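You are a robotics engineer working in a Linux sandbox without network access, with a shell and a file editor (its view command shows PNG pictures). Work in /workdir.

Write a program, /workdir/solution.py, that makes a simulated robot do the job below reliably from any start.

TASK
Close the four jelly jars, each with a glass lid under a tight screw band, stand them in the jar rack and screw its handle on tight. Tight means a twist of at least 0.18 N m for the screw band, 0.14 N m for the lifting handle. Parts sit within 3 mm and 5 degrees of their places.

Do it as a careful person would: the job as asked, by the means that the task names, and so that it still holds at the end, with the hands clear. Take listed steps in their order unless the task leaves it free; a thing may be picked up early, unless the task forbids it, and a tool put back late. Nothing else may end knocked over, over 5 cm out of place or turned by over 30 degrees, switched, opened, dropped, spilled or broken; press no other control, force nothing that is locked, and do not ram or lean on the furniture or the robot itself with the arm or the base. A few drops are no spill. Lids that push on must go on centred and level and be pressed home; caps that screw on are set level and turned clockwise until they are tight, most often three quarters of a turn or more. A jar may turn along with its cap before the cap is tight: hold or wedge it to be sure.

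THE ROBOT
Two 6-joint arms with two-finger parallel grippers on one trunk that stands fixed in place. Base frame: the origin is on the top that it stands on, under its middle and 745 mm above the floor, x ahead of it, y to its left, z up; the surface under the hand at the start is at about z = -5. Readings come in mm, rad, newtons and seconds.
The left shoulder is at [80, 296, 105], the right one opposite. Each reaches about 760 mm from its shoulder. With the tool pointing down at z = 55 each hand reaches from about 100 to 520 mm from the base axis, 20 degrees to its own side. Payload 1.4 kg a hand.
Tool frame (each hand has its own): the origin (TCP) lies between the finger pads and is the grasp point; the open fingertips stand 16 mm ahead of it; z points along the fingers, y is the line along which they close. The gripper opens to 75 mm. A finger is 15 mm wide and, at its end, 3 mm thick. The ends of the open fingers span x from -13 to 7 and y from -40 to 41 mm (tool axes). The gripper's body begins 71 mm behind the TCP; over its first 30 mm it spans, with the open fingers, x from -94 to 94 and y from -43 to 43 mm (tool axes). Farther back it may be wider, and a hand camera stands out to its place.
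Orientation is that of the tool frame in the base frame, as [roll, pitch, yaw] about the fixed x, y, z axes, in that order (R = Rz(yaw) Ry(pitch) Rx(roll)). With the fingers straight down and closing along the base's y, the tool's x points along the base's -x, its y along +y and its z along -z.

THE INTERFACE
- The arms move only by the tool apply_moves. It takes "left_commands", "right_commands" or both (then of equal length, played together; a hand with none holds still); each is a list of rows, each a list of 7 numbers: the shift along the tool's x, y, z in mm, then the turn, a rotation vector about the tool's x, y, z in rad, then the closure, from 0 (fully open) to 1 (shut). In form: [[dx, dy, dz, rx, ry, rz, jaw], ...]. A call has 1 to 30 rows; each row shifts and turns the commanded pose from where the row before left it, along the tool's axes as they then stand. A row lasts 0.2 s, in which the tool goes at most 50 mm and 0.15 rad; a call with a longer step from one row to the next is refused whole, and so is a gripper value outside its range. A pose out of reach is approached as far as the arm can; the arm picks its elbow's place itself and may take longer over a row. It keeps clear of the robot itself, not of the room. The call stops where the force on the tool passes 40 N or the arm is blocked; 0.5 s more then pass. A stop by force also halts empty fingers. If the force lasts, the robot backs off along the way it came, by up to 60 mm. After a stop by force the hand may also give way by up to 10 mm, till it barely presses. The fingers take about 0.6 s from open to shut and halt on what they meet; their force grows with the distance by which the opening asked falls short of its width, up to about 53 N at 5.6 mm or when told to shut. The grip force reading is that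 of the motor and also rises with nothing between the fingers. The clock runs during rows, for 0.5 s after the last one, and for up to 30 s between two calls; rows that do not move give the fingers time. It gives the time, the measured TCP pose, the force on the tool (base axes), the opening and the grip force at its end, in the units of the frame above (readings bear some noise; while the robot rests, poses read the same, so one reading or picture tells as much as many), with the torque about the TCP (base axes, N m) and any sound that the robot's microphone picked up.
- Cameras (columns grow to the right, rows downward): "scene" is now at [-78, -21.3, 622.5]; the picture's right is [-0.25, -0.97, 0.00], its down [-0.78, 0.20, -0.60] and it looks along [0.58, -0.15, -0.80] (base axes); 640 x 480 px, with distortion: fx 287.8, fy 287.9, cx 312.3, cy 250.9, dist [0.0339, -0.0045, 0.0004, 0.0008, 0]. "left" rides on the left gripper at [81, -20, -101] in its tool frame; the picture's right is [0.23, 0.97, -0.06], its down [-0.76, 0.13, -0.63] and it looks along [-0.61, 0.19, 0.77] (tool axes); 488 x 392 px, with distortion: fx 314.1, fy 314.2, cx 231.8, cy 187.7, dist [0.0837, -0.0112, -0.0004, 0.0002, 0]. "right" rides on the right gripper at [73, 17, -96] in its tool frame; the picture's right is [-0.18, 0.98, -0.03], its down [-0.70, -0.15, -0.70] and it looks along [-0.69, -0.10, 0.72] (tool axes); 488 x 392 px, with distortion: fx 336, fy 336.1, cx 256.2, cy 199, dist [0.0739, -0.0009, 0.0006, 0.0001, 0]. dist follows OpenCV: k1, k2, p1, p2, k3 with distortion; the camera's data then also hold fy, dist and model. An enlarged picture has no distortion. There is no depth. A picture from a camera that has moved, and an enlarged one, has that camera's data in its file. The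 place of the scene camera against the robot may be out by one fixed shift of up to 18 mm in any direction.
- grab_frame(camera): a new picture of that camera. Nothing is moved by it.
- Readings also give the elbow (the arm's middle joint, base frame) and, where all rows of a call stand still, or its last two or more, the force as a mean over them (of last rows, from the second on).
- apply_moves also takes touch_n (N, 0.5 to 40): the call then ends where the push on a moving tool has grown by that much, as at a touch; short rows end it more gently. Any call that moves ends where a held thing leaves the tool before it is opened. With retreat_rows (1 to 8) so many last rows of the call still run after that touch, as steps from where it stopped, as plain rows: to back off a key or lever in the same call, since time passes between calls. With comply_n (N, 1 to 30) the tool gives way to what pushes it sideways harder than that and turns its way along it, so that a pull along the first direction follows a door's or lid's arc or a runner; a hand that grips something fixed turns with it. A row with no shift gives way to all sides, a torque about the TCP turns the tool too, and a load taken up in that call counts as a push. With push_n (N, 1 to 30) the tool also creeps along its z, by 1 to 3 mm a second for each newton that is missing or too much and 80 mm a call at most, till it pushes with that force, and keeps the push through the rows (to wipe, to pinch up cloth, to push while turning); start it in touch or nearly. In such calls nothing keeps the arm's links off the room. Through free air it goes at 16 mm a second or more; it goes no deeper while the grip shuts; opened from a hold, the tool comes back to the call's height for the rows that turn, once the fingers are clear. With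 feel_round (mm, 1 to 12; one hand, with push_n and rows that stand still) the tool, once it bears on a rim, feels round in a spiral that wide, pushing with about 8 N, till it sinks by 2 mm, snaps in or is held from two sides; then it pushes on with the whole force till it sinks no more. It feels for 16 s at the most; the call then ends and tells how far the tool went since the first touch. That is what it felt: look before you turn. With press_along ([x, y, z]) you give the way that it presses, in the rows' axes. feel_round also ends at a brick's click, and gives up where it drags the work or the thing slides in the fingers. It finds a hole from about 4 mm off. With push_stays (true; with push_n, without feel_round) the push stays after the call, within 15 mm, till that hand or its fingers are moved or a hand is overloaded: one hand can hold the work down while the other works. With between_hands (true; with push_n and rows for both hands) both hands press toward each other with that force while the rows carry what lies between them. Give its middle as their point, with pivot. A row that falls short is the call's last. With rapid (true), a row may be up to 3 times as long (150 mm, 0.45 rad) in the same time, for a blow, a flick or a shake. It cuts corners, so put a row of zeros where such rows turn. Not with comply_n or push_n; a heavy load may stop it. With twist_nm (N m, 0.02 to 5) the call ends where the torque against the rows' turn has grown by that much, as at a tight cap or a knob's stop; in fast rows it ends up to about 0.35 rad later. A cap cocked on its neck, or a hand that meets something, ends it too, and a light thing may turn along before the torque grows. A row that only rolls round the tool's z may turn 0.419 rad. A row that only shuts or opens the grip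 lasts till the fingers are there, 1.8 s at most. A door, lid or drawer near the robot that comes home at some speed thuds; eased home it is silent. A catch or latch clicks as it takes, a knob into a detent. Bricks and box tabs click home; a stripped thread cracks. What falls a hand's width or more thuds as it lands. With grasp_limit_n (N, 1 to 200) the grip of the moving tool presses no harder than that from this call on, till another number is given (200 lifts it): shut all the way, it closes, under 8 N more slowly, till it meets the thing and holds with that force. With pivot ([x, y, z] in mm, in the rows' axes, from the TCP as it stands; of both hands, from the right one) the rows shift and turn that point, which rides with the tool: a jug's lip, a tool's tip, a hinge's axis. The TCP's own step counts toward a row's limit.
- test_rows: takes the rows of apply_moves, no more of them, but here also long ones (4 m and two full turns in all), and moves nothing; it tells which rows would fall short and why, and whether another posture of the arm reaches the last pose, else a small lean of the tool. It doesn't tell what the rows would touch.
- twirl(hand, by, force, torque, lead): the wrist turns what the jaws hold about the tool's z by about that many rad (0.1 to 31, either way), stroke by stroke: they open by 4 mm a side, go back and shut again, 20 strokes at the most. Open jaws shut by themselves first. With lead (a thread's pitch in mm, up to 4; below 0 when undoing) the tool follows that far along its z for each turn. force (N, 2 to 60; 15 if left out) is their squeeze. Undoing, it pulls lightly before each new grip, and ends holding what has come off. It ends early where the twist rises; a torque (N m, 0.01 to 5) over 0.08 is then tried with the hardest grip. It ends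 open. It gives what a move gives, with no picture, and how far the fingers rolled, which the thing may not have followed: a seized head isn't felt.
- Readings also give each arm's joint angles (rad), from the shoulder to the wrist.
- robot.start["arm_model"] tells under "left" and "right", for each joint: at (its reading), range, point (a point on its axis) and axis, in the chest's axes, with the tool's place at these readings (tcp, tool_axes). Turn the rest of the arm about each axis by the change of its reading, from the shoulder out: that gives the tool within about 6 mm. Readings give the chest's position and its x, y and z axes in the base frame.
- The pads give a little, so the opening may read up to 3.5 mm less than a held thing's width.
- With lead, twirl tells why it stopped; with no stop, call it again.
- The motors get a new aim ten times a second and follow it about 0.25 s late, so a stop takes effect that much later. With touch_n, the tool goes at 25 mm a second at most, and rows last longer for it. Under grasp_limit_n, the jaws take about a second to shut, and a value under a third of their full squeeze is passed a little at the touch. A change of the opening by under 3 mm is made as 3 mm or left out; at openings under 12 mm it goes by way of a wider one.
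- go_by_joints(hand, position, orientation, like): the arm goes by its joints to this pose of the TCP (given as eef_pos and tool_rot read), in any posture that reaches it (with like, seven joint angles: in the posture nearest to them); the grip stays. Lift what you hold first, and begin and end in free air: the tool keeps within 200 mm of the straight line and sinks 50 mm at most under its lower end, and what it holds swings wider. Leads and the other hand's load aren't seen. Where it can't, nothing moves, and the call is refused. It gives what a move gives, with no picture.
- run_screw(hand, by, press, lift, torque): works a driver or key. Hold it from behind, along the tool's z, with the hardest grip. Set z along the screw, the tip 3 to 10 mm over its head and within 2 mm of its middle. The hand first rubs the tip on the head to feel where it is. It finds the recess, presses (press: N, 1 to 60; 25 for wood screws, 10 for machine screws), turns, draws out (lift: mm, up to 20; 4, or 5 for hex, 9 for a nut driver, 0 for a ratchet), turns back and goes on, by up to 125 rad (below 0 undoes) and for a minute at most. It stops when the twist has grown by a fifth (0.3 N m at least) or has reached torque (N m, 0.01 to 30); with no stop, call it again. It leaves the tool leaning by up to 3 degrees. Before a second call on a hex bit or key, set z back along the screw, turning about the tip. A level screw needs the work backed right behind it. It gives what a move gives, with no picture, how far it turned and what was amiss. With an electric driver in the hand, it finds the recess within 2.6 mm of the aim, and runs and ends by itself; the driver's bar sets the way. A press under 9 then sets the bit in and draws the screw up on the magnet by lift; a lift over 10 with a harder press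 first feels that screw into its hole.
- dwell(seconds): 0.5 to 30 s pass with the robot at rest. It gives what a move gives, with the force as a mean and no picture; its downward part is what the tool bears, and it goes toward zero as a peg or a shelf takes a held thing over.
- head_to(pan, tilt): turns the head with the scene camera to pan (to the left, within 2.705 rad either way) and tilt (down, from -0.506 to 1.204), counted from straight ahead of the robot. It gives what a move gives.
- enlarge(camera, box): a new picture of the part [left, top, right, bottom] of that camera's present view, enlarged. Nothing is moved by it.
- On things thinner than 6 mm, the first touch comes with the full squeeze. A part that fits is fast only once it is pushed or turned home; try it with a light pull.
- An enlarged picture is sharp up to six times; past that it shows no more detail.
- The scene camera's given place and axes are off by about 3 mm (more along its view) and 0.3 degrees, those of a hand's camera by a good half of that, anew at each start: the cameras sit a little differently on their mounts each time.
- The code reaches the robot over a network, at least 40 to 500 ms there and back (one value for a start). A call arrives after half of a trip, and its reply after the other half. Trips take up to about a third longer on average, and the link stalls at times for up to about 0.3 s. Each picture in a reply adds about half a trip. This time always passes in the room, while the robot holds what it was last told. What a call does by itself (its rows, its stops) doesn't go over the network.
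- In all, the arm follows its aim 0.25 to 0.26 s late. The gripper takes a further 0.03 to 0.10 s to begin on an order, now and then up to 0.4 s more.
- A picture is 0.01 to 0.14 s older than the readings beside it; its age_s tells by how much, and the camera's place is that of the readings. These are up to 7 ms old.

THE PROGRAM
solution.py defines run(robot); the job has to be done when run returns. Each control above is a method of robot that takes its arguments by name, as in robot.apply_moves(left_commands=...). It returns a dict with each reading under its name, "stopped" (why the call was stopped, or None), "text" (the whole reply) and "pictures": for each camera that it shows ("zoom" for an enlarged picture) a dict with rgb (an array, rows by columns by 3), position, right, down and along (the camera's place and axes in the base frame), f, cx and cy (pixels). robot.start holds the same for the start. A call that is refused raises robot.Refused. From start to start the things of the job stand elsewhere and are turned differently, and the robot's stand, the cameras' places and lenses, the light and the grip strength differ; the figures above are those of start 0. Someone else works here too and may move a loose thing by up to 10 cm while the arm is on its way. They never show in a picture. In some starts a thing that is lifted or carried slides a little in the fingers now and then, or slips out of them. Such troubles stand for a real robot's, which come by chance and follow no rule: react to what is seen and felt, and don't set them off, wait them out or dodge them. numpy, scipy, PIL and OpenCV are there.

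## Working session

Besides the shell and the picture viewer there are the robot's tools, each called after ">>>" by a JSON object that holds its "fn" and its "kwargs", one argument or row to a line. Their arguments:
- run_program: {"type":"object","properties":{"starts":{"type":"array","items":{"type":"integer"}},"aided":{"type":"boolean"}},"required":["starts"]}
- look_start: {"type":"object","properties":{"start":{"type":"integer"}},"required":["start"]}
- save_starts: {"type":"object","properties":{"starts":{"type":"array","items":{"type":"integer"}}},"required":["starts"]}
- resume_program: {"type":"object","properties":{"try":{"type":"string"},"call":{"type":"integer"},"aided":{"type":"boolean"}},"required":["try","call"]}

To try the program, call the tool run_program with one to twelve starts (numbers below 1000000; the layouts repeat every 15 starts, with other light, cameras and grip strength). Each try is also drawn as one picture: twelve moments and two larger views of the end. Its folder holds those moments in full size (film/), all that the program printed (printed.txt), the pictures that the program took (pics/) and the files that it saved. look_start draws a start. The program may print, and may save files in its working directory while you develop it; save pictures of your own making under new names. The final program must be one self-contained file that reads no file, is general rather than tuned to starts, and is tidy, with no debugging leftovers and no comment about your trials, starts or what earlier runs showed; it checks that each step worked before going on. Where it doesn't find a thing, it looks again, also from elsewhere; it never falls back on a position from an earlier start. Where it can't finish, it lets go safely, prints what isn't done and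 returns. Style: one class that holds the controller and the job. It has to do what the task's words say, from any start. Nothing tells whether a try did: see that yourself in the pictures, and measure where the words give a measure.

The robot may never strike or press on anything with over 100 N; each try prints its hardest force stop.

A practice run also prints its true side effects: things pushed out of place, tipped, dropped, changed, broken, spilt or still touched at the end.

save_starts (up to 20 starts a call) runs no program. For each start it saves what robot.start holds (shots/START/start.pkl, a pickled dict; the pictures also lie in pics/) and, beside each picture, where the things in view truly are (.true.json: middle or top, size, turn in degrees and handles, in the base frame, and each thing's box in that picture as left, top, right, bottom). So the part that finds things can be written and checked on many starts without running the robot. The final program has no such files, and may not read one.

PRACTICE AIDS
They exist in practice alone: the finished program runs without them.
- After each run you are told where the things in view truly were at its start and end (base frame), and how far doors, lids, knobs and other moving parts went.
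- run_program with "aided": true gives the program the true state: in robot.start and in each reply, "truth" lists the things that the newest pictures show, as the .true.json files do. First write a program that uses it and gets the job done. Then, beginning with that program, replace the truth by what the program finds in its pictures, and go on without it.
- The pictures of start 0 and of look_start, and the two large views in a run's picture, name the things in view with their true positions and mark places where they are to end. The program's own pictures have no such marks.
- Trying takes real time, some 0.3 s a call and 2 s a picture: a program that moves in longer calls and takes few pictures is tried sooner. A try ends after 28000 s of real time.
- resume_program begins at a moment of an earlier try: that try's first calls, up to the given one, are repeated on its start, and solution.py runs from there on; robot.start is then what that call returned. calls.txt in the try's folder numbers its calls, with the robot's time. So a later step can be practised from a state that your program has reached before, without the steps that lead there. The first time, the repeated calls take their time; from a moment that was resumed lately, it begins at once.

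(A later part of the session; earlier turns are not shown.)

```bash
cd /workdir && cat dev/40_find.py
```

```text
    # ---------------------------------------------------------------- finding things

    @staticmethod
    def middle(thing):
        return origin(thing.pose @ shift(z=thing.height / 2))

    @staticmethod
    def upright(thing):
        return thing.pose[Z, Z] > 0.9

    @staticmethod
    def rest(thing, pose):
        """The way of resting on the table that is most like a pose."""
        return min(RESTS[thing.kind], key=lambda rest: abs(rest[Z, Z] - pose[Z, Z]))

    @staticmethod
    def on_rack(thing):
        return thing.stage >= (THREADED if thing.kind == "handle" else RACKED)

    def known(self, kind=None):
        """The things, of one kind or all, that are neither lost nor in a hand."""
        return [thing for thing in self.things if kind in (None, thing.kind) and not thing.lost
                and not any(thing is arm.load for arm in self.arms)]

    def missing(self):
        return [thing for thing in self.things if thing.lost]

    def blank(self, view, mask, points, margin=0.0):
        """Strike the outline of a convex body out of a mask."""
        depths = moved(inv(view.pose), points)[:, Z]
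        if (depths > 10).sum() > 2:
            pixels = np.clip(self.project(view, points[depths > 10]), -9000, 9000)
            outline = cv2.convexHull(pixels.round().astype(np.int32))
            cv2.fillConvexPoly(mask, outline, 0)
            cv2.polylines(mask, [outline], True, 0, 1 + int(2 * margin * view.focal[0] / max(depths.mean(), 80)))

    def hand_outline(self, view, arm, tool):
        """A mask that is 0 where a hand at that pose is in the way."""
        mask = np.ones(view.rgb.shape[:2], np.float32)
        for side in (-1, 1):
            finger = [(x, side * (arm.width / 2 + y), z) for xs, ys, z in FINGER_SECTIONS for x in xs for y in ys]
            self.blank(view, mask, moved(tool, finger))
        self.blank(view, mask, moved(tool, list(itertools.product((-95, 10), (-62, 62), (-100, -58)))))
        return mask

    def unhidden(self, view):
        """A mask that is 0 where the robot is in the way."""
        mask = np.minimum(*(self.hand_outline(view, arm, self.tool(arm)) for arm in self.arms))
        for x, y, radius, top in self.fixtures():
            self.blank(view, mask, rims((radius, 0), (radius, top)) + (x, y, 0))
        for arm in self.arms:
            centres, radii, _ = self.spheres(arm, self.joints(arm), load=(None, None))
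            self.blank(view, mask, np.vstack([self.base(arm) + (15, 0, 0) + 42 * BALL, centres[-1] + 46 * BALL]))
            for centre, radius in zip(centres, radii):
                if radius >= 20 and norm(centre - origin(view.pose)) > 170:
                    self.blank(view, mask, centre + 1.15 * radius * BALL)
        return mask

    def colours(self, view):
        """Masks of the table and of grey, pale, gold and red things, judged against the table's green."""
        logs = self.log_colours(view)
        name = view.arm.name if view.arm else "scene"
        if name not in self.table_colours:
            greenness = logs[..., 1] - np.maximum(logs[..., 0], logs @ np.float32([0.5, 0, 0.5]))
            self.table_colours[name] = np.median(logs[greenness > np.percentile(greenness, 80)], axis=0)
        logs = logs - self.table_colours[name]
        red, blue, light = logs[..., 0] - logs[..., 1], logs[..., 2] - logs[..., 1], logs.mean(2)
        glare = (view.rgb[..., 1] > 248) & (light < 0.25)
        tinted = (0.6 * red + 0.4 * blue > 0.085) & ~glare
        masks = {"table": ~tinted & (np.abs(red - blue) < 0.3) & (light > (-1.2 if view.arm else -0.55)),
                 "grey": tinted & (red < 0.48) & (blue > -0.08),
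                 "red": red > np.clip(0.5 - 0.4 * blue, 0.5, 0.72)}
        masks["gold"] = (blue < -0.2) & (red - blue > 0.42) & ~masks["red"]
        masks["pale"] = masks["grey"] & (light > -0.5)
        return {key: mask.astype(np.float32) for key, mask in masks.items()}

    def seen_share(self, view, mask, visible, pixels):
        """For each set of pixels, the share of its visible ones that lie on the mask, and the share visible."""
        inside = ((pixels >= 0) & (pixels <= view.size - 1)).all(-1)
        columns, rows = np.moveaxis(np.clip(pixels.round(), 0, view.size - 1).astype(int), -1, 0)
        weights = visible[rows, columns] * inside
        return (mask[rows, columns] * weights).sum(-1) / np.maximum(weights.sum(-1), 1), weights.mean(-1)

    def table_map(self, views, colour, height=0.0):
        """For each cell of the table, the share of views that show that colour at that height over it, or NaN."""
        points = CELLS[:, :, None] + (0, 0, height)
        shares, counts = np.sum([self.seen_share(view, self.colours(view)[colour], view.visible,
                                                 self.project(view, points)) for view in views], 0)
        return np.where(counts > 0, shares / np.maximum(counts, 1), np.nan)

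    @staticmethod
    def disc(radius):
        ticks = np.arange(-int(radius / CELL), int(radius / CELL) + 1) * CELL
        return (np.hypot(*np.meshgrid(ticks, ticks)) <= radius).astype(np.uint8)

    def roundness(self, inside, outside, radius, gap):
        """For each cell, how well one map fills a disc round it and another a ring that gap farther out."""
        disc, ring = self.disc(radius), self.disc(radius + gap + 2 * CELL) - np.pad(self.disc(radius + gap), 2)
        return (cv2.filter2D(np.nan_to_num(inside, nan=0.5), -1, disc / disc.sum())
                * cv2.filter2D(np.nan_to_num(outside, nan=0.5), -1, ring / ring.sum()))

    def gaze_at_rack(self, guess):
        self.turn_head(np.arctan2(guess[Y, 3], guess[X, 3] + 80) / 2)
        return self.see_rack(self.look(None, origin(guess), 150), guess)

    def find_rack(self, views, heading=0.0):
        """World pose of the rack's plate as the head's camera sees it, or None."""
        score = self.roundness(self.table_map(views, "grey"), self.table_map(views, "table"), PLATE_RADIUS - 10, 20)
        for _ in range(3):
            place = CELLS[np.unravel_index(np.argmax(score), score.shape)] + (0, 0, PLATE_TOP)
            seen = self.gaze_at_rack(shift_to(place) @ turn(Z, heading))
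            if seen is not None:
                return seen
            score[apart(CELLS, place) < 100] = 0
        return None

    def follow_rack(self):
        """See whether the rack has been moved, and if so note its new place and that of all that is on it."""
        seen = self.gaze_at_rack(self.rack)
        if seen is None:
            seen = self.find_rack([self.turn_head(pan) for pan in HEAD_PANS], rotation_vector(self.rack)[Z])
        if seen is None:
            return False
        change, rim = levelled(seen, PLATE_TOP) @ inv(self.rack), moved(self.rack, circle(PLATE_RADIUS))
        if apart(moved(change, rim), rim).max() < 5:
            return False
        self.rack = change @ self.rack
        for thing in filter(self.on_rack, self.things):
            thing.pose, thing.lost = change @ thing.pose, False
        return True

    def map_table(self, views):
        """Note where the table is seen, and fence off whatever is large and not the table."""
        table = self.table_map(views, "table")
        foreign = (table < 0.22) & (apart(CELLS, origin(self.rack)) > 135)
        large = cv2.morphologyEx(foreign.astype(np.uint8), cv2.MORPH_OPEN, self.disc(65))
        large = cv2.morphologyEx(cv2.dilate(large, self.disc(60)) & foreign, cv2.MORPH_OPEN, self.disc(40))
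        large = cv2.dilate(large, self.disc(20)) & foreign
        reach = np.minimum(*(apart(CELLS, self.base(arm)) for arm in self.arms))
        self.searchable = (cv2.erode(large, self.disc(40)) == 0) & (CELLS[..., X] > -60) & (reach < 720)
        closed = cv2.morphologyEx((table >= 0.4).astype(np.uint8), cv2.MORPH_CLOSE, self.disc(70))
        self.on_table = cv2.erode(closed & ~large, self.disc(60)) > 0
        large[(CELLS[..., X] < 150) | (reach < 260)] = 0
        edge = large > cv2.erode(large, self.disc(CELL))
        edge[::8, ::8] |= large[::8, ::8] > 0
        posts = CELLS[edge & (reach < 820)]
        posts = posts[np.unique(posts[:, :2] // 40, axis=0, return_index=True)[1], :2]
        self.clutter = np.column_stack([posts, np.tile((30, CLUTTER_HEIGHT), (len(posts), 1))])

    def find_pan(self, views):
        """Fence off the copper pan's rim, which overhangs its foot."""
        copper = self.table_map(views, "red", PAN_HEIGHT) + self.table_map(views, "gold", PAN_HEIGHT)
        score = self.roundness(copper, 1 - copper, PAN_RADIUS, 0) * (CELLS[..., X] > 300)
        if score.max() > 0.4:
            x, y, _ = CELLS[np.unravel_index(np.argmax(score), score.shape)]
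            self.clutter = np.vstack([self.clutter, (x, y, PAN_RADIUS + 1.5 * CELL, PAN_HEIGHT + 4)])

    def likely_poses(self, view, masks, visible, thing):
        """A few poses, the best first, at which a patch of the thing's colour and outline stands out."""
        colour, least = HUES[thing.kind] if thing.stage < THREADED else ("gold", 0.1)
        image = 0.3 * masks[colour] + 0.7 * (1 - masks["table"])
        bodies = [body[::9] for body, _ in self.edges(thing)]
        solid, depths = (bodies[:1], [0.9, 0.75]) if thing.kind == "band" else (bodies, [0.85, 0.3, 0.65])
        cores = [body.mean(0) + np.resize(depths, (len(body), 1)) * (body - body.mean(0)) for body in solid]
        outward = circle(1, count=16)[:, :2]
        places = CELLS[self.searchable & (apart(CELLS, origin(self.rack)) > PLATE_RADIUS)]
        near, far = (np.multiply(*self.seen_share(view, masks[colour], visible, self.project(
            view, places[:, None] + (0, 0, thing.height / 2) + BALL * thing.radius * scale))) for scale in (0.7, 2.5))
        chosen = np.flatnonzero(near > min(least / 2, 0.2))
        chosen = chosen[np.argsort((1.5 * far - near)[chosen])[:300]]
        thirds = [(x * CELL / 3, y * CELL / 3, 0) for x in (-1, 0, 1) for y in (-1, 0, 1)]
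        places = (places[chosen, None] + thirds).reshape(-1, 3)
        found = []
        may_lie = thing.pose is not None and thing.stage != LIDDED
        for rest in RESTS[thing.kind][:None if may_lie else 1] * (len(places) > 0):
            poses = shift_to(places)[:, None] @ turn(Z, round_angles(1 if abs(rest[Z, Z]) > 0.9 else 20)) @ rest
            poses = poses.reshape(-1, 4, 4)
            pixels = self.project(view, moved(poses, np.vstack(cores)))
            within, seen = self.seen_share(view, image, visible, pixels)
            coloured, _ = self.seen_share(view, masks[colour], visible, pixels[:, :len(cores[0])])
            good = (within > 0.55) & (seen > 0.6) & (coloured > least)
            poses, within, coloured, seen = poses[good], within[good], coloured[good], seen[good]
            pixels = self.project(view, moved(poses, np.vstack(bodies)))
            margins = 7 * view.focal[0] / moved(inv(view.pose), origin(poses))[:, Z]
            pixels = np.take_along_axis(pixels, np.argmax(pixels @ outward.T, axis=1)[..., None], axis=1)
            pixels += margins[:, None, None] * outward
            around, seen_around = self.seen_share(view, image, visible, pixels)
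            coloured_around, _ = self.seen_share(view, masks[colour], visible, pixels)
            scores = np.maximum(within - around, 0.3 + 0.65 * coloured - 2 * coloured_around)
            scores -= 0.3 * (2 - seen - seen_around)
            for _ in range(3):
                if scores.max(initial=0) > 0.5:
                    found.append((scores.max(), poses[np.argmax(scores)]))
                    scores[apart(origin(poses), origin(found[-1][1])) < thing.radius] = 0
        return [pose for _, pose in sorted(found, key=lambda item: -item[0])[:4]]

    def identify(self, view, masks, visible, thing):
        """Look for a lost thing in a view.  Loose parts that a jar turns out to have shed count as lost."""
        if self.on_rack(thing) and not view.arm:
            thing.lost = self.measure(None, thing, thing.pose)[1] < GOOD_FIT
        loose = thing.kind == "jar" and thing.stage < TIGHT
        stages = [OPEN] if thing.kind == "handle" else range(thing.stage, -1, -1) if loose else [thing.stage]
        for stage in stages if thing.lost else []:
            trial = SimpleNamespace(**vars(thing))
            self.set_stage(trial, stage)
            for guess in self.likely_poses(view, masks, visible, trial):
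                pose, score = self.measure(view.arm, trial, guess)
                if score > GOOD_FIT + 0.2 * (thing.kind == "lid"):
                    self.things += [self.new_thing(kind) for kind in COVERS[stage:thing.stage] if loose]
                    self.clutter = self.clutter[apart(self.clutter, origin(pose)) > 75]
                    self.set_stage(thing, stage)
                    thing.pose, thing.lost, thing.searches = pose, False, 0
                    return

    def take_stock(self, view):
        """Note which things a fresh view shows to be gone, and find in it those that are lost.
        Returns whether all that it shows is still where it was."""
        masks, unhidden = self.colours(view), self.clear_sight(view, origin(view.pose) * (1, 1, 0))
        visible = unhidden.copy()

        def gone(points):
            bare, seen = self.seen_share(view, masks["table"], unhidden, self.project(view, points))
            steep = view.pose[Z, 3] > 0.45 * apart(points.mean(0), origin(view.pose))
            return bool(steep and seen > 0.6 and bare > 0.5)

        before = [(thing, origin(thing.pose)) for thing in self.known() if not self.on_rack(thing)]
        for thing, _ in before:
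            thing.lost = gone(moved(thing.pose, self.thing_spheres(thing)[:, :3] * (1.15, 1.15, 1)))
        self.blank(view, visible, moved(self.rack, rims((PLATE_RADIUS, 0), (PLATE_RADIUS, 12))), 3)
        for thing in self.known():
            self.blank(view, visible, moved(thing.pose, self.hull(thing)), 3)
        absent = set()
        for thing in self.missing():
            if (thing.kind, thing.stage) not in absent:
                self.identify(view, masks, visible, thing)
            if thing.lost:
                absent.add((thing.kind, thing.stage))
            else:
                self.blank(view, visible, moved(thing.pose, self.hull(thing)), 3)
        rack_stays = not any(map(gone, moved(self.rack, circle(PLATE_RADIUS - 20)).reshape(6, -1, 3)))
        return rack_stays and not any(thing.lost or apart(origin(thing.pose), place) > 20 for thing, place in before)

    def search(self):
        """Look for the lost things: with the head, then with the hands wherever the head sees no bare table."""
        views = []
        for pan in HEAD_PANS:
            if not self.missing():
                return
            for arm in self.arms:
                self.park(arm)
            views.append(self.turn_head(pan))
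            self.take_stock(views[-1])
        reaches = np.array([apart(CELLS, self.base(arm)) for arm in self.arms])
        table = self.table_map(views, "table")
        doubt = self.searchable * (CELLS[..., X] > 0) * ~(table > 0.3) * np.where(self.on_table, 1.0, 0.3)
        for _ in range(20):
            for x, y, radius, _ in self.obstacles():
                doubt[apart(CELLS, (x, y)) < radius + CELL] = 0
            room = cv2.filter2D(doubt, -1, self.disc(35) / self.disc(35).sum())
            if not self.missing() or room.max() < 0.1:
                break
            cell = np.unravel_index(np.argmax(room), room.shape)
            doubt[apart(CELLS, CELLS[cell]) < 50] = 0
            arm = self.arms[np.argmin(reaches[:, cell[0], cell[1]])]
            joints, merit = self.viewpoints(arm, CELLS[cell], (250, 480), 25)
            if len(joints):
                self.park(self.other(arm))
                self.travel(arm, joints[np.argmax(merit)])
                view = self.look(arm)
                self.take_stock(view)
                bare = (self.table_map([view], "table") > 0.3).astype(np.uint8)
                doubt[cv2.erode(bare, self.disc(CELL)) > 0] = 0
        for thing in self.missing():
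            thing.searches += 1
        if self.missing():
            raise RuntimeError(f"a {self.missing()[0].kind} is nowhere to be seen")

    def search_afresh(self):
        """Search more widely, and for all loose things again in case a lost one was taken for another."""
        self.searchable = cv2.dilate(self.searchable.astype(np.uint8), self.disc(20)) > 0
        self.things.sort(key=lambda thing: not thing.lost)
        for thing in self.things:
            thing.lost |= thing.stage == OPEN
        self.search()

    def survey(self):
        """Fold the arms out of the way, find the rack and the loose things, and map the table."""
        early_views = [self.turn_head(pan) for pan in HEAD_PANS[1:]]
        for arm in self.arms:
            start = self.joints(arm)
            raised = np.append(start[0], PARKED[1:])
            self.follow(arm, [np.linspace(start, raised, 41), np.linspace(raised, PARKED, 41)], 0.88)
        for aside in (0, 0.25, -0.25):
            views = [self.turn_head(pan + aside) for pan in HEAD_PANS]
            seen = self.find_rack(views)
            if seen is not None:
                break
        else:
            raise RuntimeError("the rack is nowhere to be seen")
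        self.scene_lift = PLATE_TOP - seen[Z, 3]
        self.rack = levelled(seen, PLATE_TOP)
        for view in views + early_views:
            view.pose = shift(z=self.scene_lift) @ view.given
        self.map_table(views + early_views)
        self.find_pan(views + early_views)
        for pan in HEAD_PANS:
            if self.missing():
                self.take_stock(self.turn_head(pan))
```

```bash
cd /workdir && cat dev/45_fit.py dev/debug.py dev/x_run.py dev/final_run.py dev/x_exp.py; cat tools/build.sh tools/lg.sh tools/turns.py tools/mv.py
```

```text
    # ---------------------------------------------------------------- measuring things

    @staticmethod
    def edges(thing):
        """A thing's model; that of a jar includes what is on it."""
        if thing.kind != "jar" or thing.stage == OPEN:
            return EDGES[thing.kind]
        top = "lid" if thing.stage == LIDDED else "band"
        parts = [(body + (0, 0, thing.height - SIZES[top][1]), mix) for body, mix in EDGES[top]]
        return [(np.vstack([EDGES["jar"][0][0], parts[0][0]]), None), *parts]

    def hull(self, thing):
        return np.vstack([body for body, _ in self.edges(thing)])

    def outlines(self, view, visible, edges, pose):
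        """Visible points on a model's outlines: in its own frame, their outward normals, and their colour mixes."""
        points, normals, mixes = [], [], []
        for body, mix in edges:
            pixels = self.project(view, moved(pose, body))
            corners = cv2.convexHull(pixels.astype(np.float32), returnPoints=False)[:, 0]
            corners = np.append(corners, corners[0])
            sides = np.diff(pixels[corners], axis=0)
            run = np.concatenate([[0], np.cumsum(norm(sides, axis=1))])
            stations = np.linspace(0, run[-1], STATIONS, endpoint=False)
            points.append(np.transpose([np.interp(stations, run, column) for column in body[corners].T]))
            normals.append(sides[np.searchsorted(run, stations, "right") - 1, ::-1] * (1, -1))
            mixes.append(np.tile(mix or (0, 0, 0), (len(stations), 1)))
        points, normals, mixes = np.vstack(points), np.vstack(normals), np.vstack(mixes)
        shown = self.seen_share(view, visible, visible, self.project(view, moved(pose, points))[:, None])[1] > 0
        return points[shown], normals[shown] / norm(normals[shown], axis=1, keepdims=True), mixes[shown]

    def edge_strength(self, image, pixels, across, mixes):
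        """How much the colour changes at pixels (points x trials x 2), over the step across of each point."""
        change = self.sample(image, pixels - across[:, None]) - self.sample(image, pixels + across[:, None])
        light = change.mean(-1, keepdims=True)
        plain = norm(change - 0.65 * light, axis=-1)
        return np.where(mixes.any(1)[:, None], np.maximum((change * mixes[:, None]).sum(-1), 0) / 2, plain)

    def fit(self, view, edges, guess, spreads, reach, visible):
        """Fit a model's edges to a view.  The guess may be off by reach across the view; spreads are its likely
        errors along and about its own axes.  Returns the pose and the share of the edges that were found."""
        per_mm = view.focal[0] / max(moved(inv(view.pose) @ guess, edges[0][0])[:, Z].mean(), 30)
        points, normals, mixes = self.outlines(view, visible, edges, guess)
        if len(points) < 25:
            return guess, 0.0
        trials = np.mgrid[-reach:reach + 1, -reach:reach + 1].reshape(2, -1).T
        pixels = self.project(view, moved(guess, points))
        strength = self.edge_strength(self.log_colours(view, 0.5 * per_mm), pixels[:, None] + trials * per_mm,
                                      normals * 0.7 * per_mm, mixes)
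        targets = pixels + trials[np.argmax((strength / (strength + 0.08)).mean(0))] * per_mm
        image, values, sharp = self.log_colours(view, max(0.1 * per_mm, 0.7)), np.zeros(6), slice(None)

        def pose_at(values):
            return guess @ small_move(values * spreads * np.repeat([1, DEG], 3))

        def misses(values):
            return ((self.project(view, moved(pose_at(values), points)) - targets) * normals).sum(1)[sharp] / per_mm

        for window in (2.5, 1.8, 1.2, 0.8, 0.6, 0.6):
            values = least_squares(lambda v: np.append(np.tanh(misses(v) / (0.6 * window)) * 1.5 * window + 0.1 * misses(v), v), values).x
            points, normals, mixes = self.outlines(view, visible, edges, pose_at(values))
            if len(points) < 25:
                return guess, 0.0
            offsets, rows = np.linspace(-2, 2, 41) * window, np.arange(len(points))
            pixels = self.project(view, moved(pose_at(values), points))
            strength = self.edge_strength(image, pixels[:, None] + normals[:, None] * offsets[:, None] * per_mm,
                                          normals * max(0.2 * per_mm, 1), mixes)
            peaks = (strength[:, 1:-1] >= strength[:, :-2]) & (strength[:, 1:-1] >= strength[:, 2:])
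            best = 1 + np.argmax(peaks * (np.sqrt(strength) * np.exp(-0.5 * (offsets / window) ** 2))[:, 1:-1], axis=1)
            sharp = (strength[rows, best] > 0.035) & peaks[rows, best - 1]
            found = offsets[best] + 0.1 * window * self.peak_offset(*(strength[rows, best + k] for k in (-1, 0, 1)))
            targets = pixels + normals * found[:, None] * per_mm
        matched = sharp & (np.abs(found) < max(0.45, 1 / per_mm))
        return pose_at(values), matched.sum() / max(len(matched), 0.6 * STATIONS * len(edges))

    def clear_sight(self, view, point, target=None):
        """A mask that is 0 where the robot, its load or a thing hides the surroundings of a point."""
        visible = view.visible.copy()
        placed = [(thing, thing.pose) for thing in self.known()
                  if apart(self.middle(thing), origin(view.pose)) < apart(point, origin(view.pose))]
        placed += [(arm.load, self.tool(arm) @ arm.load_pose) for arm in self.arms if arm.load]
        for thing, pose in placed:
            if thing is not target and pose[Z, 3] + thing.height > point[Z]:
                for body, _ in self.edges(thing):
                    self.blank(view, visible, moved(pose, body), 1.5)
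        return visible

    def measure(self, arm, thing, guess, reach=12):
        """Pose of a thing that rests near the guess, from an enlarged picture, and how well its model fits."""
        middle = origin(guess @ shift(z=thing.height / 2))
        view = self.look(arm, middle, np.hypot(thing.radius, thing.height / 2) + reach)
        stand = levelled(guess @ shift_to(self.edges(thing)[0][0].mean(0)), middle[Z])
        edges = [(moved(inv(stand) @ guess, body), mix) for body, mix in self.edges(thing)]
        visible = self.clear_sight(view, middle, thing)
        has_heading = thing.kind == "handle" or abs(guess[Z, Z]) < 0.9
        fits = [self.fit(view, edges, stand @ turn(Z, spin * DEG), (8, 8, 3, 0.4, 0.4, 10 * has_heading), reach, visible)
                for spin in ((0, -14, 14, 173, 187)[:3 if guess[Z, Z] > 0.9 else 5] if has_heading else (0,))]
        pose, score = max(fits, key=lambda fit: fit[1])
        if not (thing.kind == "handle" and self.on_rack(thing)):
            rest = self.rest(thing, guess) @ inv(guess) @ stand
            ray = origin(pose) - origin(view.pose)
            pose = shift_to(0.7 * (rest[Z, 3] + PLATE_TOP * self.on_rack(thing) - pose[Z, 3]) * ray / ray[Z]) @ pose
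        pose = pose @ inv(stand) @ guess
        if thing.kind == "jar":
            mouth = self.project(view, moved(pose, rims((4, 78), (9, 78))))
            jelly, seen = self.seen_share(view, self.colours(view)["red"], visible, mouth)
            if seen > 0.5 and thing.stage > OPEN and pose[Z, Z] > 0.9 and jelly > 0.7:
                score = 0.0
        return pose, score



import pickle, time, traceback, copy, sys
np.set_printoptions(precision=1, suppress=True, linewidth=220)
class Spy:
    def __init__(s, robot):
        s.r = robot; s.start = robot.start; s.Refused = robot.Refused; s.n = 0; s.t = robot.start.get('t', 0); s.truth = robot.start.get('truth', [])
        s.out = open('log.txt', 'w'); s.t0 = time.time(); s.most = 6
    def say(s, *a):
        print(f'[{s.n} {s.t:.0f}]', *a, file=s.out, flush=True)
    def __getattr__(s, name):
        def f(**k):
            r = getattr(s.r, name)(**k); s.n += 1; s.t = r.get('t', s.t)
            if r.get('pictures'): s.truth = r.get('truth', [])
            x = [l for l in r['text'].split('\n') if any(w in l.lower() for w in ('sound', 'stopp', 'short', 'reach', 'thud', 'crack', 'click', 'left the', 'heard'))]
            if x: s.say('!!', x)
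            return r
        return f
class Debug(JarJob):
    def __init__(s, robot, resume=None):
        s.spy = Spy(robot); s.say = s.spy.say; s.views = []; s.moves = []; s.marks = {}
        if resume: s.robot = s.spy; s.reading = robot.start; s.random = np.random.default_rng(0); s.spy.n = resume[1]; s.resume(*resume)
        else: super().__init__(s.spy)
    def where(s):
        return '/'.join(f.name for f in traceback.extract_stack()[:-2] if hasattr(JarJob, f.name) and f.name not in ('look', 'send', 'play', 'follow', 'attempt', 'work'))
    def look(s, arm=None, point=None, radius=None):
        v = super().look(arm, point, radius)
        d = {k: x for k, x in vars(v).items() if k not in ('rgb', 'arm', 'visible')}
        s.views.append(copy.deepcopy(dict(d, n=s.spy.n, name=arm.name if arm else 'scene', where=s.where(), point=point, truth=s.spy.truth,
                        state=s.state())))
        return v
    def state(s):
        d = {k: v for k, v in vars(s).items() if k not in ('spy', 'say', 'views', 'moves', 'marks', 'robot', 'reading', 'lenses', 'random')}
        d['reading'] = {k: v for k, v in s.reading.items() if k not in ('pictures', 'text', 'truth', 'arm_model')}
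        return d
    def send(s, arm, steps, **k):
        c = arm.command; r = super().send(arm, steps, **k); R = s.reading; h = arm.name
        s.moves.append(dict(n=s.spy.n, t=R['t'], h=h, cmd=c, got=s.read_pose(h), qc=s.joints(arm, c), q=s.joints(arm), F=R[h + '_contact_force'], T=R[h + '_wrist_torque'], w=arm.width, where=s.where(), rows=len(steps)))
        return r
    def fit_arm(s, arm, sg):
        m = super().fit_arm(arm, sg)
        if len(sg) > 6: s.say('cal', arm.name, arm.offsets / DEG, s.base(arm) - origin(arm.given_foot), rotation_vector(arm.foot) / DEG, origin(arm.mount) - origin(arm.given_mount), m)
        return m
    def take_stock(s, view):
        a = [t.lost for t in s.things]; r = super().take_stock(view)
        ch = [f"{t.kind}{s.middle(t)}{'LOST' * t.lost}" for t, l in zip(s.things, a) if t.lost != l]
        if ch or not r: s.say('stock', r, *ch)
        return r
    def note(s, e):
        print(f'[{s.spy.n}]', str(e)[:60]); s.say('SETBACK', e, [f.name for f in traceback.extract_tb(e.__traceback__)][1:]); s.spy.setbacks = vars(s.spy).get('setbacks', 0) + 1
        if s.spy.setbacks > s.spy.most: raise KeyError('enough')
    def follow_rack(s):
        b = origin(s.rack); r = super().follow_rack()
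        if r: s.say('RACK MOVED', b, origin(s.rack))
        return r
    def gaze_at_rack(s, g):
        r = super().gaze_at_rack(g); s.say(' gaze', None if r is None else (origin(r), rotation_vector(r) / DEG)); return r
    def sight_rack(s, arm, near):
        try: c = super().sight_rack(arm, near)
        except RuntimeError as e:
            if 'rack isn' not in str(e) or not vars(s.spy).get('lenient'): raise
            s.say(' sight FAILED'); return shift()
        p = s.rack @ shift(z=127); s.say(' sight', origin(c @ s.rack) - origin(s.rack), 'stud', origin(c @ p) - origin(p), rotation_vector(c) / DEG); return c
    def let_go(s, arm, thing):
        super().let_go(arm, thing)
        if thing.stage == RACKED: s.measure(arm, thing, thing.pose)
    def near(s, p, r=45):
        return ' '.join(f"{t['name'].split()[-1]}{[int(x) for x in t['centre']]}y{t['yaw']:.0f}t{t['tilt']}" for t in s.spy.truth if apart(t['centre'], p) < r)
    def fit(s, view, edges, guess, spreads, reach, visible):
        p, sc = super().fit(view, edges, guess, spreads, reach, visible); d = inv(guess) @ p; w = s.where().split('/')
        if sc <= max([f['score'] for f in s.views[-1].get('fits', [])], default=-1) + .03: return p, sc
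        s.views[-1].setdefault('fits', []).append(dict(edges=[(b.astype(np.float16), m) for b, m in edges], guess=guess, spreads=spreads, reach=reach, visible=np.packbits(visible > 0), pose=p, score=sc))
        s.say(' fit', (['-'] + [x for x in w if x not in ('fit', 'measure', 'see_load', 'check_load')])[-1], origin(p), 'd', origin(d), rotation_vector(d) / DEG, f'{sc:.2f}', s.near(origin(p)))
        return p, sc
    def plan_carry(s, *a, **k):
        t = time.process_time(); p = super().plan_carry(*a, **k)
        s.say('plan', s.where().replace('next_step/', '').replace('/plan_carry', ''), p and (p.arm.name, p.thing.kind, origin(p.thing.pose).round(), origin(p.goal).round(), 'tilt', round(np.arccos(-p.grip[Z, Z]) / DEG), 'cost', round(float(p.cost), 1)), f'{time.process_time() - t:.1f}s')
        return p
    def ft(s, arm): return f"F{np.array(s.reading[arm.name + '_contact_force'])} T{s.reading[arm.name + '_wrist_torque']} w{arm.width}"
    def press(s, arm, *a, **k):
        if 'seat' in s.where() and arm.load.kind in COVERS and vars(s.spy).get('hover'):
            jar = min(s.known('jar'), key=lambda t: apart(origin(t.pose), origin(s.tool(arm)))); q, sc = s.measure(arm, jar, jar.pose, 6); T = s.tool(arm)
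            s.say(' hover', arm.load.kind, 'load-jar tool xy: noted', (origin(T @ arm.load_pose) - origin(jar.pose))[:2] @ T[:2, :2], 'seen', (origin(T @ arm.load_pose) - origin(q @ shift(z=80)))[:2] @ T[:2, :2], f'{sc:.2f}')
        b = s.tool(arm) @ arm.load_pose; p = super().press(arm, *a, **k); s.say(' press', k, origin(b), '->', origin(p), s.ft(arm), s.reading['stopped']); return p
    def grasp(s, arm, *a, **k):
        try: super().grasp(arm, *a, **k)
        finally: s.say(' grasp', arm.name, s.ft(arm))
    def stroke(s, arm, axis, angle, *a, **k):
        b = inv(axis) @ s.tool(arm); r = super().stroke(arm, axis, angle, *a, **k); went = angle / 2 - rotation_vector(turn(Z, angle / 2) @ inv(axis) @ s.tool(arm) @ inv(b))[Z]
        if angle > 0: s.say(' stroke', round(angle / DEG), round(went / DEG), r, origin(s.tool(arm)), s.ft(arm), 'Tax %.2f' % (axis[:3, 2] @ s.reading[arm.name + '_wrist_torque']))
        return r
    def next_step(s):
        s.say('STEP'); s.marks[s.spy.n] = copy.deepcopy(s.state()); return super().next_step()
    def resume(s, path, n):
        L = pickle.load(open(path, 'rb')); st = L['marks'].get(n) or [v for v in L['views'] if v['n'] == n][0]['state']; st.pop('reading'); vars(s).update(st)
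        s.lenses = {k: SimpleNamespace(**x, rgb=np.zeros((*x['size'][::-1], 3), np.uint8)) for k, x in L['lenses'].items()}
    def save(s):
        pickle.dump(dict(views=s.views, moves=s.moves, marks=s.marks, state=s.state(), lenses={k: {a: b for a, b in vars(v).items() if a not in ('rgb', 'arm', 'visible')} for k, v in s.lenses.items()}), open('log.pkl', 'wb'))
def probe(j):
    h=j.known('handle')[0]; j.turn_head(np.arctan2(h.pose[Y,3],h.pose[X,3]+80)/2)
    for t in j.known(): j.measure(None,t,t.pose)
    arm,grip,_=j.plan_stroke(h); j.take_hold(arm,h,grip); out=[]
    def yaws(): j.look(arm); return [t['yaw'] for t in j.spy.truth if t['name'] in('lifting handle','jar rack')]
    a=yaws()
    for k in range(9):
        JarJob.stroke(j,arm,h.pose,DEG*(k>0),0,1); j.send(arm,np.zeros((2,6))); out.append(round(float(j.reading[arm.name+'_wrist_torque'][2]),2))
        if abs(out[-1]-out[0])>.25: break
    j.say('PROBE',a,yaws(),out); j.let_go(arm,h); j.park(arm)
def run(robot):
    j=Debug(robot); j.spy.most=9; j.spy.hover=1
    try:
        j.work()
        if not j.undone(): probe(j)
    except Exception as e: print('ERR',e); j.say(traceback.format_exc())
    finally: j.save(); print([t.stage for t in j.things if t.kind in('jar','handle')], round(time.time()-j.spy.t0))

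def run(robot):
    JarJob(robot).work()
def run(robot):
    j=Debug(robot,('/workdir/runs/027_start56/log.pkl',251)); arm=j.arms[1]
    def show(tag):
        j.look(arm); print(tag,origin(j.tool(arm)),j.ft(arm),j.near(origin(j.tool(arm)),60))
    try:
        axis=j.tool(arm)@arm.load_pose; axis=levelled(axis,80)
        for k in range(5):
            j.stroke(arm,axis,(10,20,30,30,30)[k]*DEG,BAND_PITCH,.1); show('turn')
        j.press(arm,2); show('press')
        j.set_fingers(arm,75); show('75')
    except Exception as e: print(traceback.format_exc())
    finally: j.save()
#!/bin/bash
# build.sh [run file]  : practice build with logging;  build.sh final : the real thing
cd /workdir
if [ "$1" = final ]; then cat dev/[0-9]*.py dev/final_run.py > solution.py; else cat dev/[0-9]*.py dev/debug.py dev/${1:-x_run}.py > solution.py; fi
python -m py_compile solution.py
#!/bin/bash
# lg.sh run first last [width] : compact log lines
awk -v a=$2 -v b=$3 '/^\[/{n=substr($1,2)+0; if(n>=a&&n<=b)print}' /workdir/runs/$1/log.txt | grep -v 'STEP\|torque grew\| gaze' | sed -E 's/^\[([0-9]+) [0-9]+\]/\1/; s/array//g; s/  */ /g; s/\[ /[/g'"; s/'//g; s/next_step, //g" | cut -c1-${4:-170}
from off import *
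np.set_printoptions(precision=1)
for d in sum((sorted(glob.glob('/workdir/runs/'+a)) for a in sys.argv[1].split()),[]):
    L=loadrun(d.split('/')[-1]); M=L['moves']; V=L['views']
    for i,m in enumerate(M[:-1]):
        if 'turn_band/tighten' in m['where'] and 'turn_band' not in M[i+1]['where']:
            v=[v for v in V if v['n']<m['n']][-1]; j,w=restore(L,v); a=w.arm; h=j.other(a); h.width=55
            qh=[x for x in M[:i] if x['h']==h.name][-1]['q']; c,r,_=j.spheres(a,m['q'],load=(None,None)); c2,r2,_=j.spheres(h,qh)
            G=norm(c[:,None]-c2,axis=2)-r[:,None]-r2; out=[]
            def rel(v):
                p=origin(v['pose']@inv(a.mount)); T={kindof(t):t for t in sorted(v['truth'],key=lambda t:-apart(t['centre'],p)) if apart(t['centre'],p)<45}
                return (T['band']['yaw']-T['jar']['yaw'],T['lid']['yaw']-T['jar']['yaw'],np.subtract(T['lid']['centre'],T['jar']['centre']),T['band']['centre'][2]-T['jar']['centre'][2]) if {'band','jar','lid'}<=set(T) else (np.nan,)*4
            A=rel([v for v in V if v['n']<m['n'] and v['where'].endswith('seat/see_load')][-1]); B=rel(v); C=rel(([v for v in V if v['n']>m['n']]+[v])[0])
            print(d[-2:],m['n'],f'gap fingers {G[:22].min():.0f} body {G[22:].min():.0f}','table',(A[0]-B[0])%360,'air',(B[0]-C[0]-90)%360+90,'lidturn',(B[1]-C[1]+180)%360-180,'lid',C[2],'band',C[3],'end yaw',C[0]%360,'start',A[0]%360)
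"""mv.py run first last : readings of moves"""
from off import *
L=loadrun(sys.argv[1]); j,_=restore(L,L['views'][-1]); np.set_printoptions(precision=1)
for m in L['moves']:
    if int(sys.argv[2])<=m['n']<=int(sys.argv[3]):
        a=j.arms[m['h']=='right']; T=j.links(a,m['q'])[-1]; print(m['n'],m['h'][0],m['where'][-24:],origin(T),'lag',origin(m['got'])-origin(m['cmd']),(m['q']-m['qc'])[3:]/DEG,'F',m['F'],'T',m['T'],m['w'],'z',T[:3,2].round(2).tolist())
```

```bash
cd /workdir/tools && ./lg.sh 027_start57 235 290 190; python mv.py 027_start57 262 277; python turns.py '027*'
```

```text
236 fit aim [369.1 481.6 128.5] d [-0.1 0. 0.1] [-0.1 -0.2 0. ] 0.98 band[352, 456, 1]y160t0 band[374, 487, 110]y-157t1
244 fit press [307.5 526.2 47.6] d [-0.9 -0. 1.9] [0.1 0. -0. ] 0.78 lid[312, 532, 74]y-66t0 jar[312, 530, 31]y71t0 band[312, 531, 98]y-156t1
244 hover band load-jar tool xy: noted [0.6 0.9] seen [0.2 -0.7] 0.78
245 press {} [308.1 526.2 97.6] -> [306.9 525. 79.2] F[2.4 3.3 7.5] T[0.13, 0.09, -0.04] w50.2 None
246 fit seat [306.8 524.1 98.7] d [0. -0.1 -0.2] [0.1 -0.3 0. ] 0.84 lid[310, 530, 74]y-68t0 jar[311, 530, 31]y71t0 band[311, 530, 80]y-158t0
246 fit seat [307.2 524.7 97.9] d [-0.6 -0. 0.6] [0.1 -1.4 0.1] 0.94 lid[310, 530, 74]y-68t0 jar[311, 530, 31]y71t0 band[311, 530, 80]y-158t0
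250 fit locate [307.4 525.2 50.8] d [-1. -1. 0.6] [1. 0.3 -0. ] 0.79 lid[311, 529, 74]y-68t0 jar[312, 530, 31]y71t0 band[312, 530, 80]y-158t0
255 fit locate [308. 526.4 51.5] d [0.4 1.1 1.2] [-0.1 0.8 0. ] 0.81 lid[311, 529, 74]y-68t0 jar[312, 530, 31]y71t0 band[312, 530, 80]y-158t0
260 grasp left F[0. 0.1 -0.3] T[0.02, -0.04, -0.04] w50.7
262 stroke 232 231 False [309.5 527.8 88.4] F[3.3 2.6 3.8] T[-0.07, -0.13, 0.04] w50.7 Tax 0.04
266 fit screw_band [281.6 253.3 139.5] d [0.5 0.2 0.2] [0.1 -0.5 -0. ] 0.71 lid[285, 257, 127]y103t21 jar[295, 244, 88]y-118t21 band[285, 257, 131]y169t21
266 fit screw_band [282.1 252.9 140.6] d [1.5 0. -0.6] [0.1 -1.2 0. ] 0.84 lid[285, 257, 127]y103t21 jar[295, 244, 88]y-118t21 band[285, 257, 131]y169t21
272 stroke 241 105 True [285.3 253.9 141.2] F[-2.5 -0.7 -4. ] T[-0.12, -0.16, 0.01] w50.7 Tax -0.02
273 stroke 12 1 True [286.1 253.8 140.9] F[-0.3 0.4 -0.4] T[-0.3, -0.04, 0.05] w50.7 Tax 0.10
278 fit set_down [197.7 97.7 103.1] d [0.2 -0. -0.1] [-0. -0.4 0. ] 0.83 lid[203, 103, 91]y20t1 jar[202, 101, 48]y166t1 band[202, 102, 93]y-17t1
280 press {} [197.6 95.7 8.8] -> [197.5 95.7 1.7] F[1. 1. 1.6] T[0.0, -0.02, -0.02] w50.7 None
284 plan close_jar/cover (left, lid, ([391., 77., 1.]), ([219., 482., 76.]), tilt, 0, cost, 0.2) 0.4s
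286 fit locate [394.8 78.6 7.1] d [3.8 1.7 -1.1] [-0.1 -0.2 0. ] 0.98 lid[398, 83, -2]y-91t0
262 l screw_band/stroke/stroke [309.5 527.8  88.4] lag [1.6 1.7 0.7] [-0.4  0.7  0.6] F [3.3, 2.6, 3.8] T [-0.07, -0.13, 0.04] 50.7 z [-0.01, 0.03, -1.0]
263 l screw_band/lift/straight [310.1 526.8 102.8] lag [ 0.5 -1.1 -3.5] [ 0.2 -0.5 -0.1] F [-3.2, -2.7, -4.4] T [0.0, 0.0, 0.0] 50.7 z [-0.01, 0.01, -1.0]
264 l se_jar/screw_band/travel [272.7 293.  140.3] lag [-1.9  3.6 -2.9] [ 0.2  1.8 -0.4] F [0.4, 0.0, -3.0] T [0.03, 0.09, -0.05] 50.7 z [0.23, -0.19, -0.95]
265 l se_jar/screw_band/travel [281.4 254.  139.7] lag [-3.7  3.7 -4.8] [0.4 2.3 0.3] F [0.9, 0.7, -1.6] T [0.11, 0.07, 0.0] 50.7 z [0.22, -0.31, -0.92]
267 r se_jar/screw_band/travel [335.2 184.7 107.9] lag [6.3 0.1 1.2] [ 2.7  0.2 -1. ] F [3.1, 1.6, 1.4] T [-0.08, 0.02, -0.02] 74.9 z [-0.51, 0.78, -0.36]
268 r rew_band/settle/straight [298.3 234.5  84.4] lag [ 3.2 -0.6  1. ] [ 0.7 -0.  -0.5] F [0.1, 0.7, 0.4] T [0.0, 0.01, 0.0] 74.9 z [-0.52, 0.78, -0.36]
269 r rew_band/settle/straight [296.  234.6  79.5] lag [ 0.9 -0.4 -3.9] [-0.4 -0.2  0. ] F [2.6, 3.0, 0.3] T [0.0, -0.01, 0.02] 74.9 z [-0.52, 0.78, -0.36]
270 r rew_band/settle/straight [294.4 235.9  83.2] lag [-0.7  0.8 -0.2] [-0.6 -0.2  0.5] F [0.0, 0.3, -0.7] T [0.0, -0.04, 0.02] 74.9 z [-0.52, 0.78, -0.35]
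271 r nd/turn_band/set_fingers [293.9 235.1  83.7] lag [-1.2 -0.   0.3] [0.  0.1 0.3] F [3.7, 2.6, 0.8] T [-0.05, 0.09, -0.04] 55.1 z [-0.52, 0.78, -0.36]
272 l nd/tighten/stroke/stroke [285.3 253.9 141.2] lag [-2.1  4.8 -2.8] [0.4 1.7 5. ] F [-2.5, -0.7, -4.0] T [-0.12, -0.16, 0.01] 50.7 z [0.2, -0.3, -0.93]
273 l nd/tighten/stroke/stroke [286.1 253.8 140.9] lag [-0.5 -0.5 -0.4] [-0.  -0.7  8.8] F [-0.3, 0.4, -0.4] T [-0.3, -0.04, 0.05] 50.7 z [0.2, -0.3, -0.93]
274 r r/screw_band/set_fingers [297.7 236.   85.8] lag [2.6 0.9 2.4] [ 0.7 -0.3 -0.3] F [-0.5, -0.5, -0.4] T [0.02, -0.05, 0.01] 74.9 z [-0.52, 0.78, -0.35]
275 r _jar/screw_band/straight [331.2 185.6 107. ] lag [-0.3  0.2 -1.8] [-1.5  0.   0.5] F [6.9, 5.6, -0.2] T [-0.04, -0.07, -0.03] 74.9 z [-0.52, 0.78, -0.35]
276 r r/screw_band/park/travel [ 348.6 -299.6  495.1] lag [0.9 0.2 0.9] [ 0.1 -0.1 -0.1] F [0.3, 0.5, 2.2] T [-0.04, 0.06, 0.0] 74.9 z [1.0, 0.0, 0.05]
277 l ut_aside/set_down/travel [198.   97.3 103. ] lag [-2.7 -1.4  0.5] [-0.6 -0.7  0.3] F [0.0, 0.3, -1.0] T [0.02, 0.02, 0.01] 50.7 z [-0.01, 0.0, -1.0]
49 195 gap fingers 14 body 40 table 194.0 air 349.0 lidturn 53.0 lid [ 1. -1. 43.] band 43.0 end yaw 232.0 start 55.0
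49 337 gap fingers 18 body 40 table 223.0 air 324.0 lidturn 19.0 lid [-1.  1. 42.] band 42.0 end yaw 188.0 start 15.0
55 155 gap fingers 14 body 62 table 235.0 air 313.0 lidturn -2.0 lid [-1.  1. 42.] band 42.0 end yaw 10.0 start 198.0
55 522 gap fingers 13 body 32 table 177.0 air 142.0 lidturn 0.0 lid [ 0.  0. 42.] band 45.0 end yaw 103.0 start 62.0
56 191 gap fingers 16 body 34 table 179.0 air 350.0 lidturn 31.0 lid [ 0.  1. 42.] band 42.0 end yaw 160.0 start 329.0
57 273 gap fingers 16 body 47 table 204.0 air 110.0 lidturn 7.0 lid [ 1.  2. 43.] band 45.0 end yaw 177.0 start 131.0
58 175 gap fingers 15 body 43 table 193.0 air 354.0 lidturn 73.0 lid [ 0. -2. 42.] band 42.0 end yaw 158.0 start 345.0
59 159 gap fingers 22 body 68 table 227.0 air 319.0 lidturn 39.0 lid [-1.  2. 43.] band 43.0 end yaw 76.0 start 262.0
59 266 gap fingers 25 body 68 table 194.0 air 349.0 lidturn 32.0 lid [ 1. -3. 43.] band 43.0 end yaw 278.0 start 101.0
59 379 gap fingers 18 body 50 table 220.0 air 326.0 lidturn 3.0 lid [ 1.  0. 43.] band 43.0 end yaw 17.0 start 203.0
59 749 gap fingers 22 body 65 table 222.0 air 325.0 lidturn 17.0 lid [ 0.  2. 43.] band 43.0 end yaw 151.0 start 338.0
62 239 gap fingers 15 body 66 table 239.0 air 306.0 lidturn 20.0 lid [ 1.  0. 42.] band 42.0 end yaw 240.0 start 65.0
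62 327 gap fingers 19 body 77 table 221.0 air 328.0 lidturn 55.0 lid [ 0.  2. 42.] band 42.0 end yaw 86.0 start 275.0
62 478 gap fingers 25 body 71 table 228.0 air 316.0 lidturn 4.0 lid [ 1.  1. 42.] band 42.0 end yaw 72.0 start 256.0
62 572 gap fingers 20 body 54 table 214.0 air 330.0 lidturn 50.0 lid [-1.  1. 43.] band 43.0 end yaw 77.0 start 261.0
69 743 gap fingers 23 body 69 table 173.0 air 371.0 lidturn 83.0 lid [ 1. -1. 43.] band 43.0 end yaw 339.0 start 163.0
69 1121 gap fingers 16 body 50 table 207.0 air 339.0 lidturn 30.0 lid [-2.  1. 42.] band 42.0 end yaw 122.0 start 308.0
69 1652 gap fingers 17 body 80 table 168.0 air 376.0 lidturn -2.0 lid [-2.  0. 43.] band 43.0 end yaw 80.0 start 264.0
```

```bash
cd /workdir/tools && ./lg.sh 027_start55 490 535 190; python mv.py 027_start55 512 525
```

```text
490 fit press [363.8 491.9 44.8] d [1. -1. -0.6] [-0.1 -0.1 -0. ] 0.91 lid[377, 496, 78]y52t0 jar[377, 495, 36]y-18t0 band[377, 498, 103]y44t0
490 hover band load-jar tool xy: noted [0.1 0.4] seen [-0.2 1.5] 0.91
491 press {} [362.9 493.2 97.7] -> [362.7 492.5 81.2] F[2.4 1.1 6.6] T[-0.04, -0.11, 0.01] w51.1 None
492 fit seat [362.2 492.3 100.7] d [-0. 0.1 0.2] [0. -0.2 0. ] 0.98 lid[377, 496, 78]y52t0 jar[377, 495, 36]y-18t0 band[377, 497, 87]y44t0
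496 fit locate [362.9 492.6 49.7] d [0.1 -0.4 -0.2] [0.6 -0.5 0. ] 0.84 lid[377, 496, 78]y52t0 jar[377, 496, 36]y-18t0 band[377, 496, 84]y46t0
501 fit locate [364. 492.6 50. ] d [1.3 0.2 0.1] [0. 0.8 -0. ] 0.81 lid[377, 496, 78]y52t0 jar[377, 496, 36]y-18t0 band[377, 496, 84]y46t0
509 grasp left F[0.4 -0.4 0.2] T[-0.02, 0.01, 0.0] w50.7
511 stroke 231 231 False [365.1 494. 88.4] F[2.3 0.8 2.6] T[-0.06, -0.17, 0.04] w50.7 Tax 0.04
515 fit screw_band [346.8 213.3 163. ] d [0.8 -0.2 0.2] [0.1 -0.5 -0. ] 0.72 lid[359, 218, 153]y-168t11 jar[362, 211, 111]y121t11 band[359, 219, 157]y6t11
515 fit screw_band [346.7 213.1 163.1] d [0.9 -0.2 0.1] [0.4 -1.4 -0. ] 0.88 lid[359, 218, 153]y-168t11 jar[362, 211, 111]y121t11 band[359, 219, 157]y6t11
521 stroke 234 141 True [349.6 212. 162.3] F[-1.8 1.4 -1.9] T[-0.11, 0.04, -0.04] w50.3 Tax -0.02
522 stroke 12 1 True [349.9 211.4 161.8] F[1.4 0.8 -0.5] T[-0.08, 0.07, 0.0] w50.3 Tax 0.02
527 fit set_down [200.5 96.7 102.4] d [0.2 0. 0.1] [-0.1 -0.2 -0. ] 0.87 lid[214, 102, 93]y169t0 jar[214, 102, 51]y98t0 band[214, 102, 96]y-159t0
529 press {} [200.4 95.9 7.5] -> [200.4 96. 1.3] F[-0.9 1.9 4.3] T[-0.14, 0.01, 0.03] w50.3 None
533 plan close_jar/cover (left, lid, ([265., -194., 0.]), ([288., 581., 76.]), tilt, 25, cost, 1.9) 0.3s
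535 fit locate [266. -200.5 10.8] d [0.6 -6.8 2.8] [-0.7 -0.1 -0. ] 0.99 lid[279, -194, 2]y-170t0
512 l screw_band/lift/straight [363.6 493.5 103.8] lag [-1.6 -0.5 -2.6] [ 0.3 -0.4 -0.6] F [-3.6, -2.5, -5.5] T [0.03, -0.03, 0.03] 50.7 z [-0.01, 0.01, -1.0]
513 l se_jar/screw_band/travel [330.6 270.1 166.9] lag [ 0.4  3.  -2.2] [-0.2  1.3 -0.2] F [4.1, 1.3, -0.6] T [0.08, 0.05, -0.04] 50.7 z [0.14, -0.12, -0.98]
514 l se_jar/screw_band/travel [346.1 214.  162.7] lag [-1.3  3.3 -3.6] [ 0.4  2.  -0.1] F [-3.2, 0.2, -6.1] T [0.03, -0.06, -0.03] 50.7 z [0.08, -0.19, -0.98]
516 r se_jar/screw_band/travel [362.4 141.9 115.1] lag [-1.5  1.6  1.6] [-0.1  0.2  0.8] F [-2.1, -2.3, 0.6] T [-0.03, 0.04, 0.0] 74.9 z [-0.19, 0.97, -0.17]
517 r rew_band/settle/straight [350.7 206.  104.8] lag [-1.   2.8  2.4] [-0.2  0.1  0.4] F [-2.1, -2.0, 0.1] T [0.04, -0.01, 0.0] 74.9 z [-0.19, 0.97, -0.17]
518 r rew_band/settle/straight [351.8 203.  101.3] lag [ 0.  -0.2 -1.1] [-0.3 -0.1  0.3] F [-1.1, -0.6, 0.6] T [-0.03, -0.02, -0.03] 74.9 z [-0.19, 0.97, -0.17]
519 r nd/turn_band/set_fingers [351.2 202.9 100.5] lag [-0.6 -0.3 -1.9] [-0.9  0.   0.5] F [-0.1, -0.1, -0.5] T [0.0, -0.04, -0.06] 55.4 z [-0.19, 0.97, -0.17]
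520 l nd/tighten/stroke/stroke [348.8 212.3 162.6] lag [-0.   2.5 -3. ] [-0.   1.5  0.5] F [-1.2, 2.9, -4.4] T [0.06, 0.08, 0.07] 50.3 z [0.07, -0.16, -0.98]
521 l nd/tighten/stroke/stroke [349.6 212.  162.3] lag [ 2.3  0.4 -2.3] [ 5.   0.7 75.7] F [-1.8, 1.4, -1.9] T [-0.11, 0.04, -0.04] 50.3 z [0.08, -0.14, -0.99]
522 l nd/tighten/stroke/stroke [349.9 211.4 161.8] lag [-0.  -0.6 -0.7] [ 0.7 -0.5  9.6] F [1.4, 0.8, -0.5] T [-0.08, 0.07, 0.0] 50.3 z [0.08, -0.15, -0.99]
523 r r/screw_band/set_fingers [354.5 201.4 100.7] lag [ 2.7 -1.8 -1.7] [-1.   0.1 -0.4] F [1.7, 1.2, -0.4] T [-0.02, -0.02, -0.02] 74.5 z [-0.18, 0.97, -0.17]
524 r _jar/screw_band/straight [367.  139.4 111.7] lag [0.8 1.  0.1] [-0.4  0.1  0.4] F [1.1, 2.2, -0.8] T [0.0, -0.01, -0.02] 74.5 z [-0.18, 0.97, -0.16]
525 r r/screw_band/park/travel [ 340.8 -299.9  492.4] lag [0.4 0.5 1. ] [-0.4 -0.6 -0. ] F [1.0, 0.5, 1.9] T [-0.03, 0.01, -0.02] 74.5 z [1.0, 0.01, 0.07]
```

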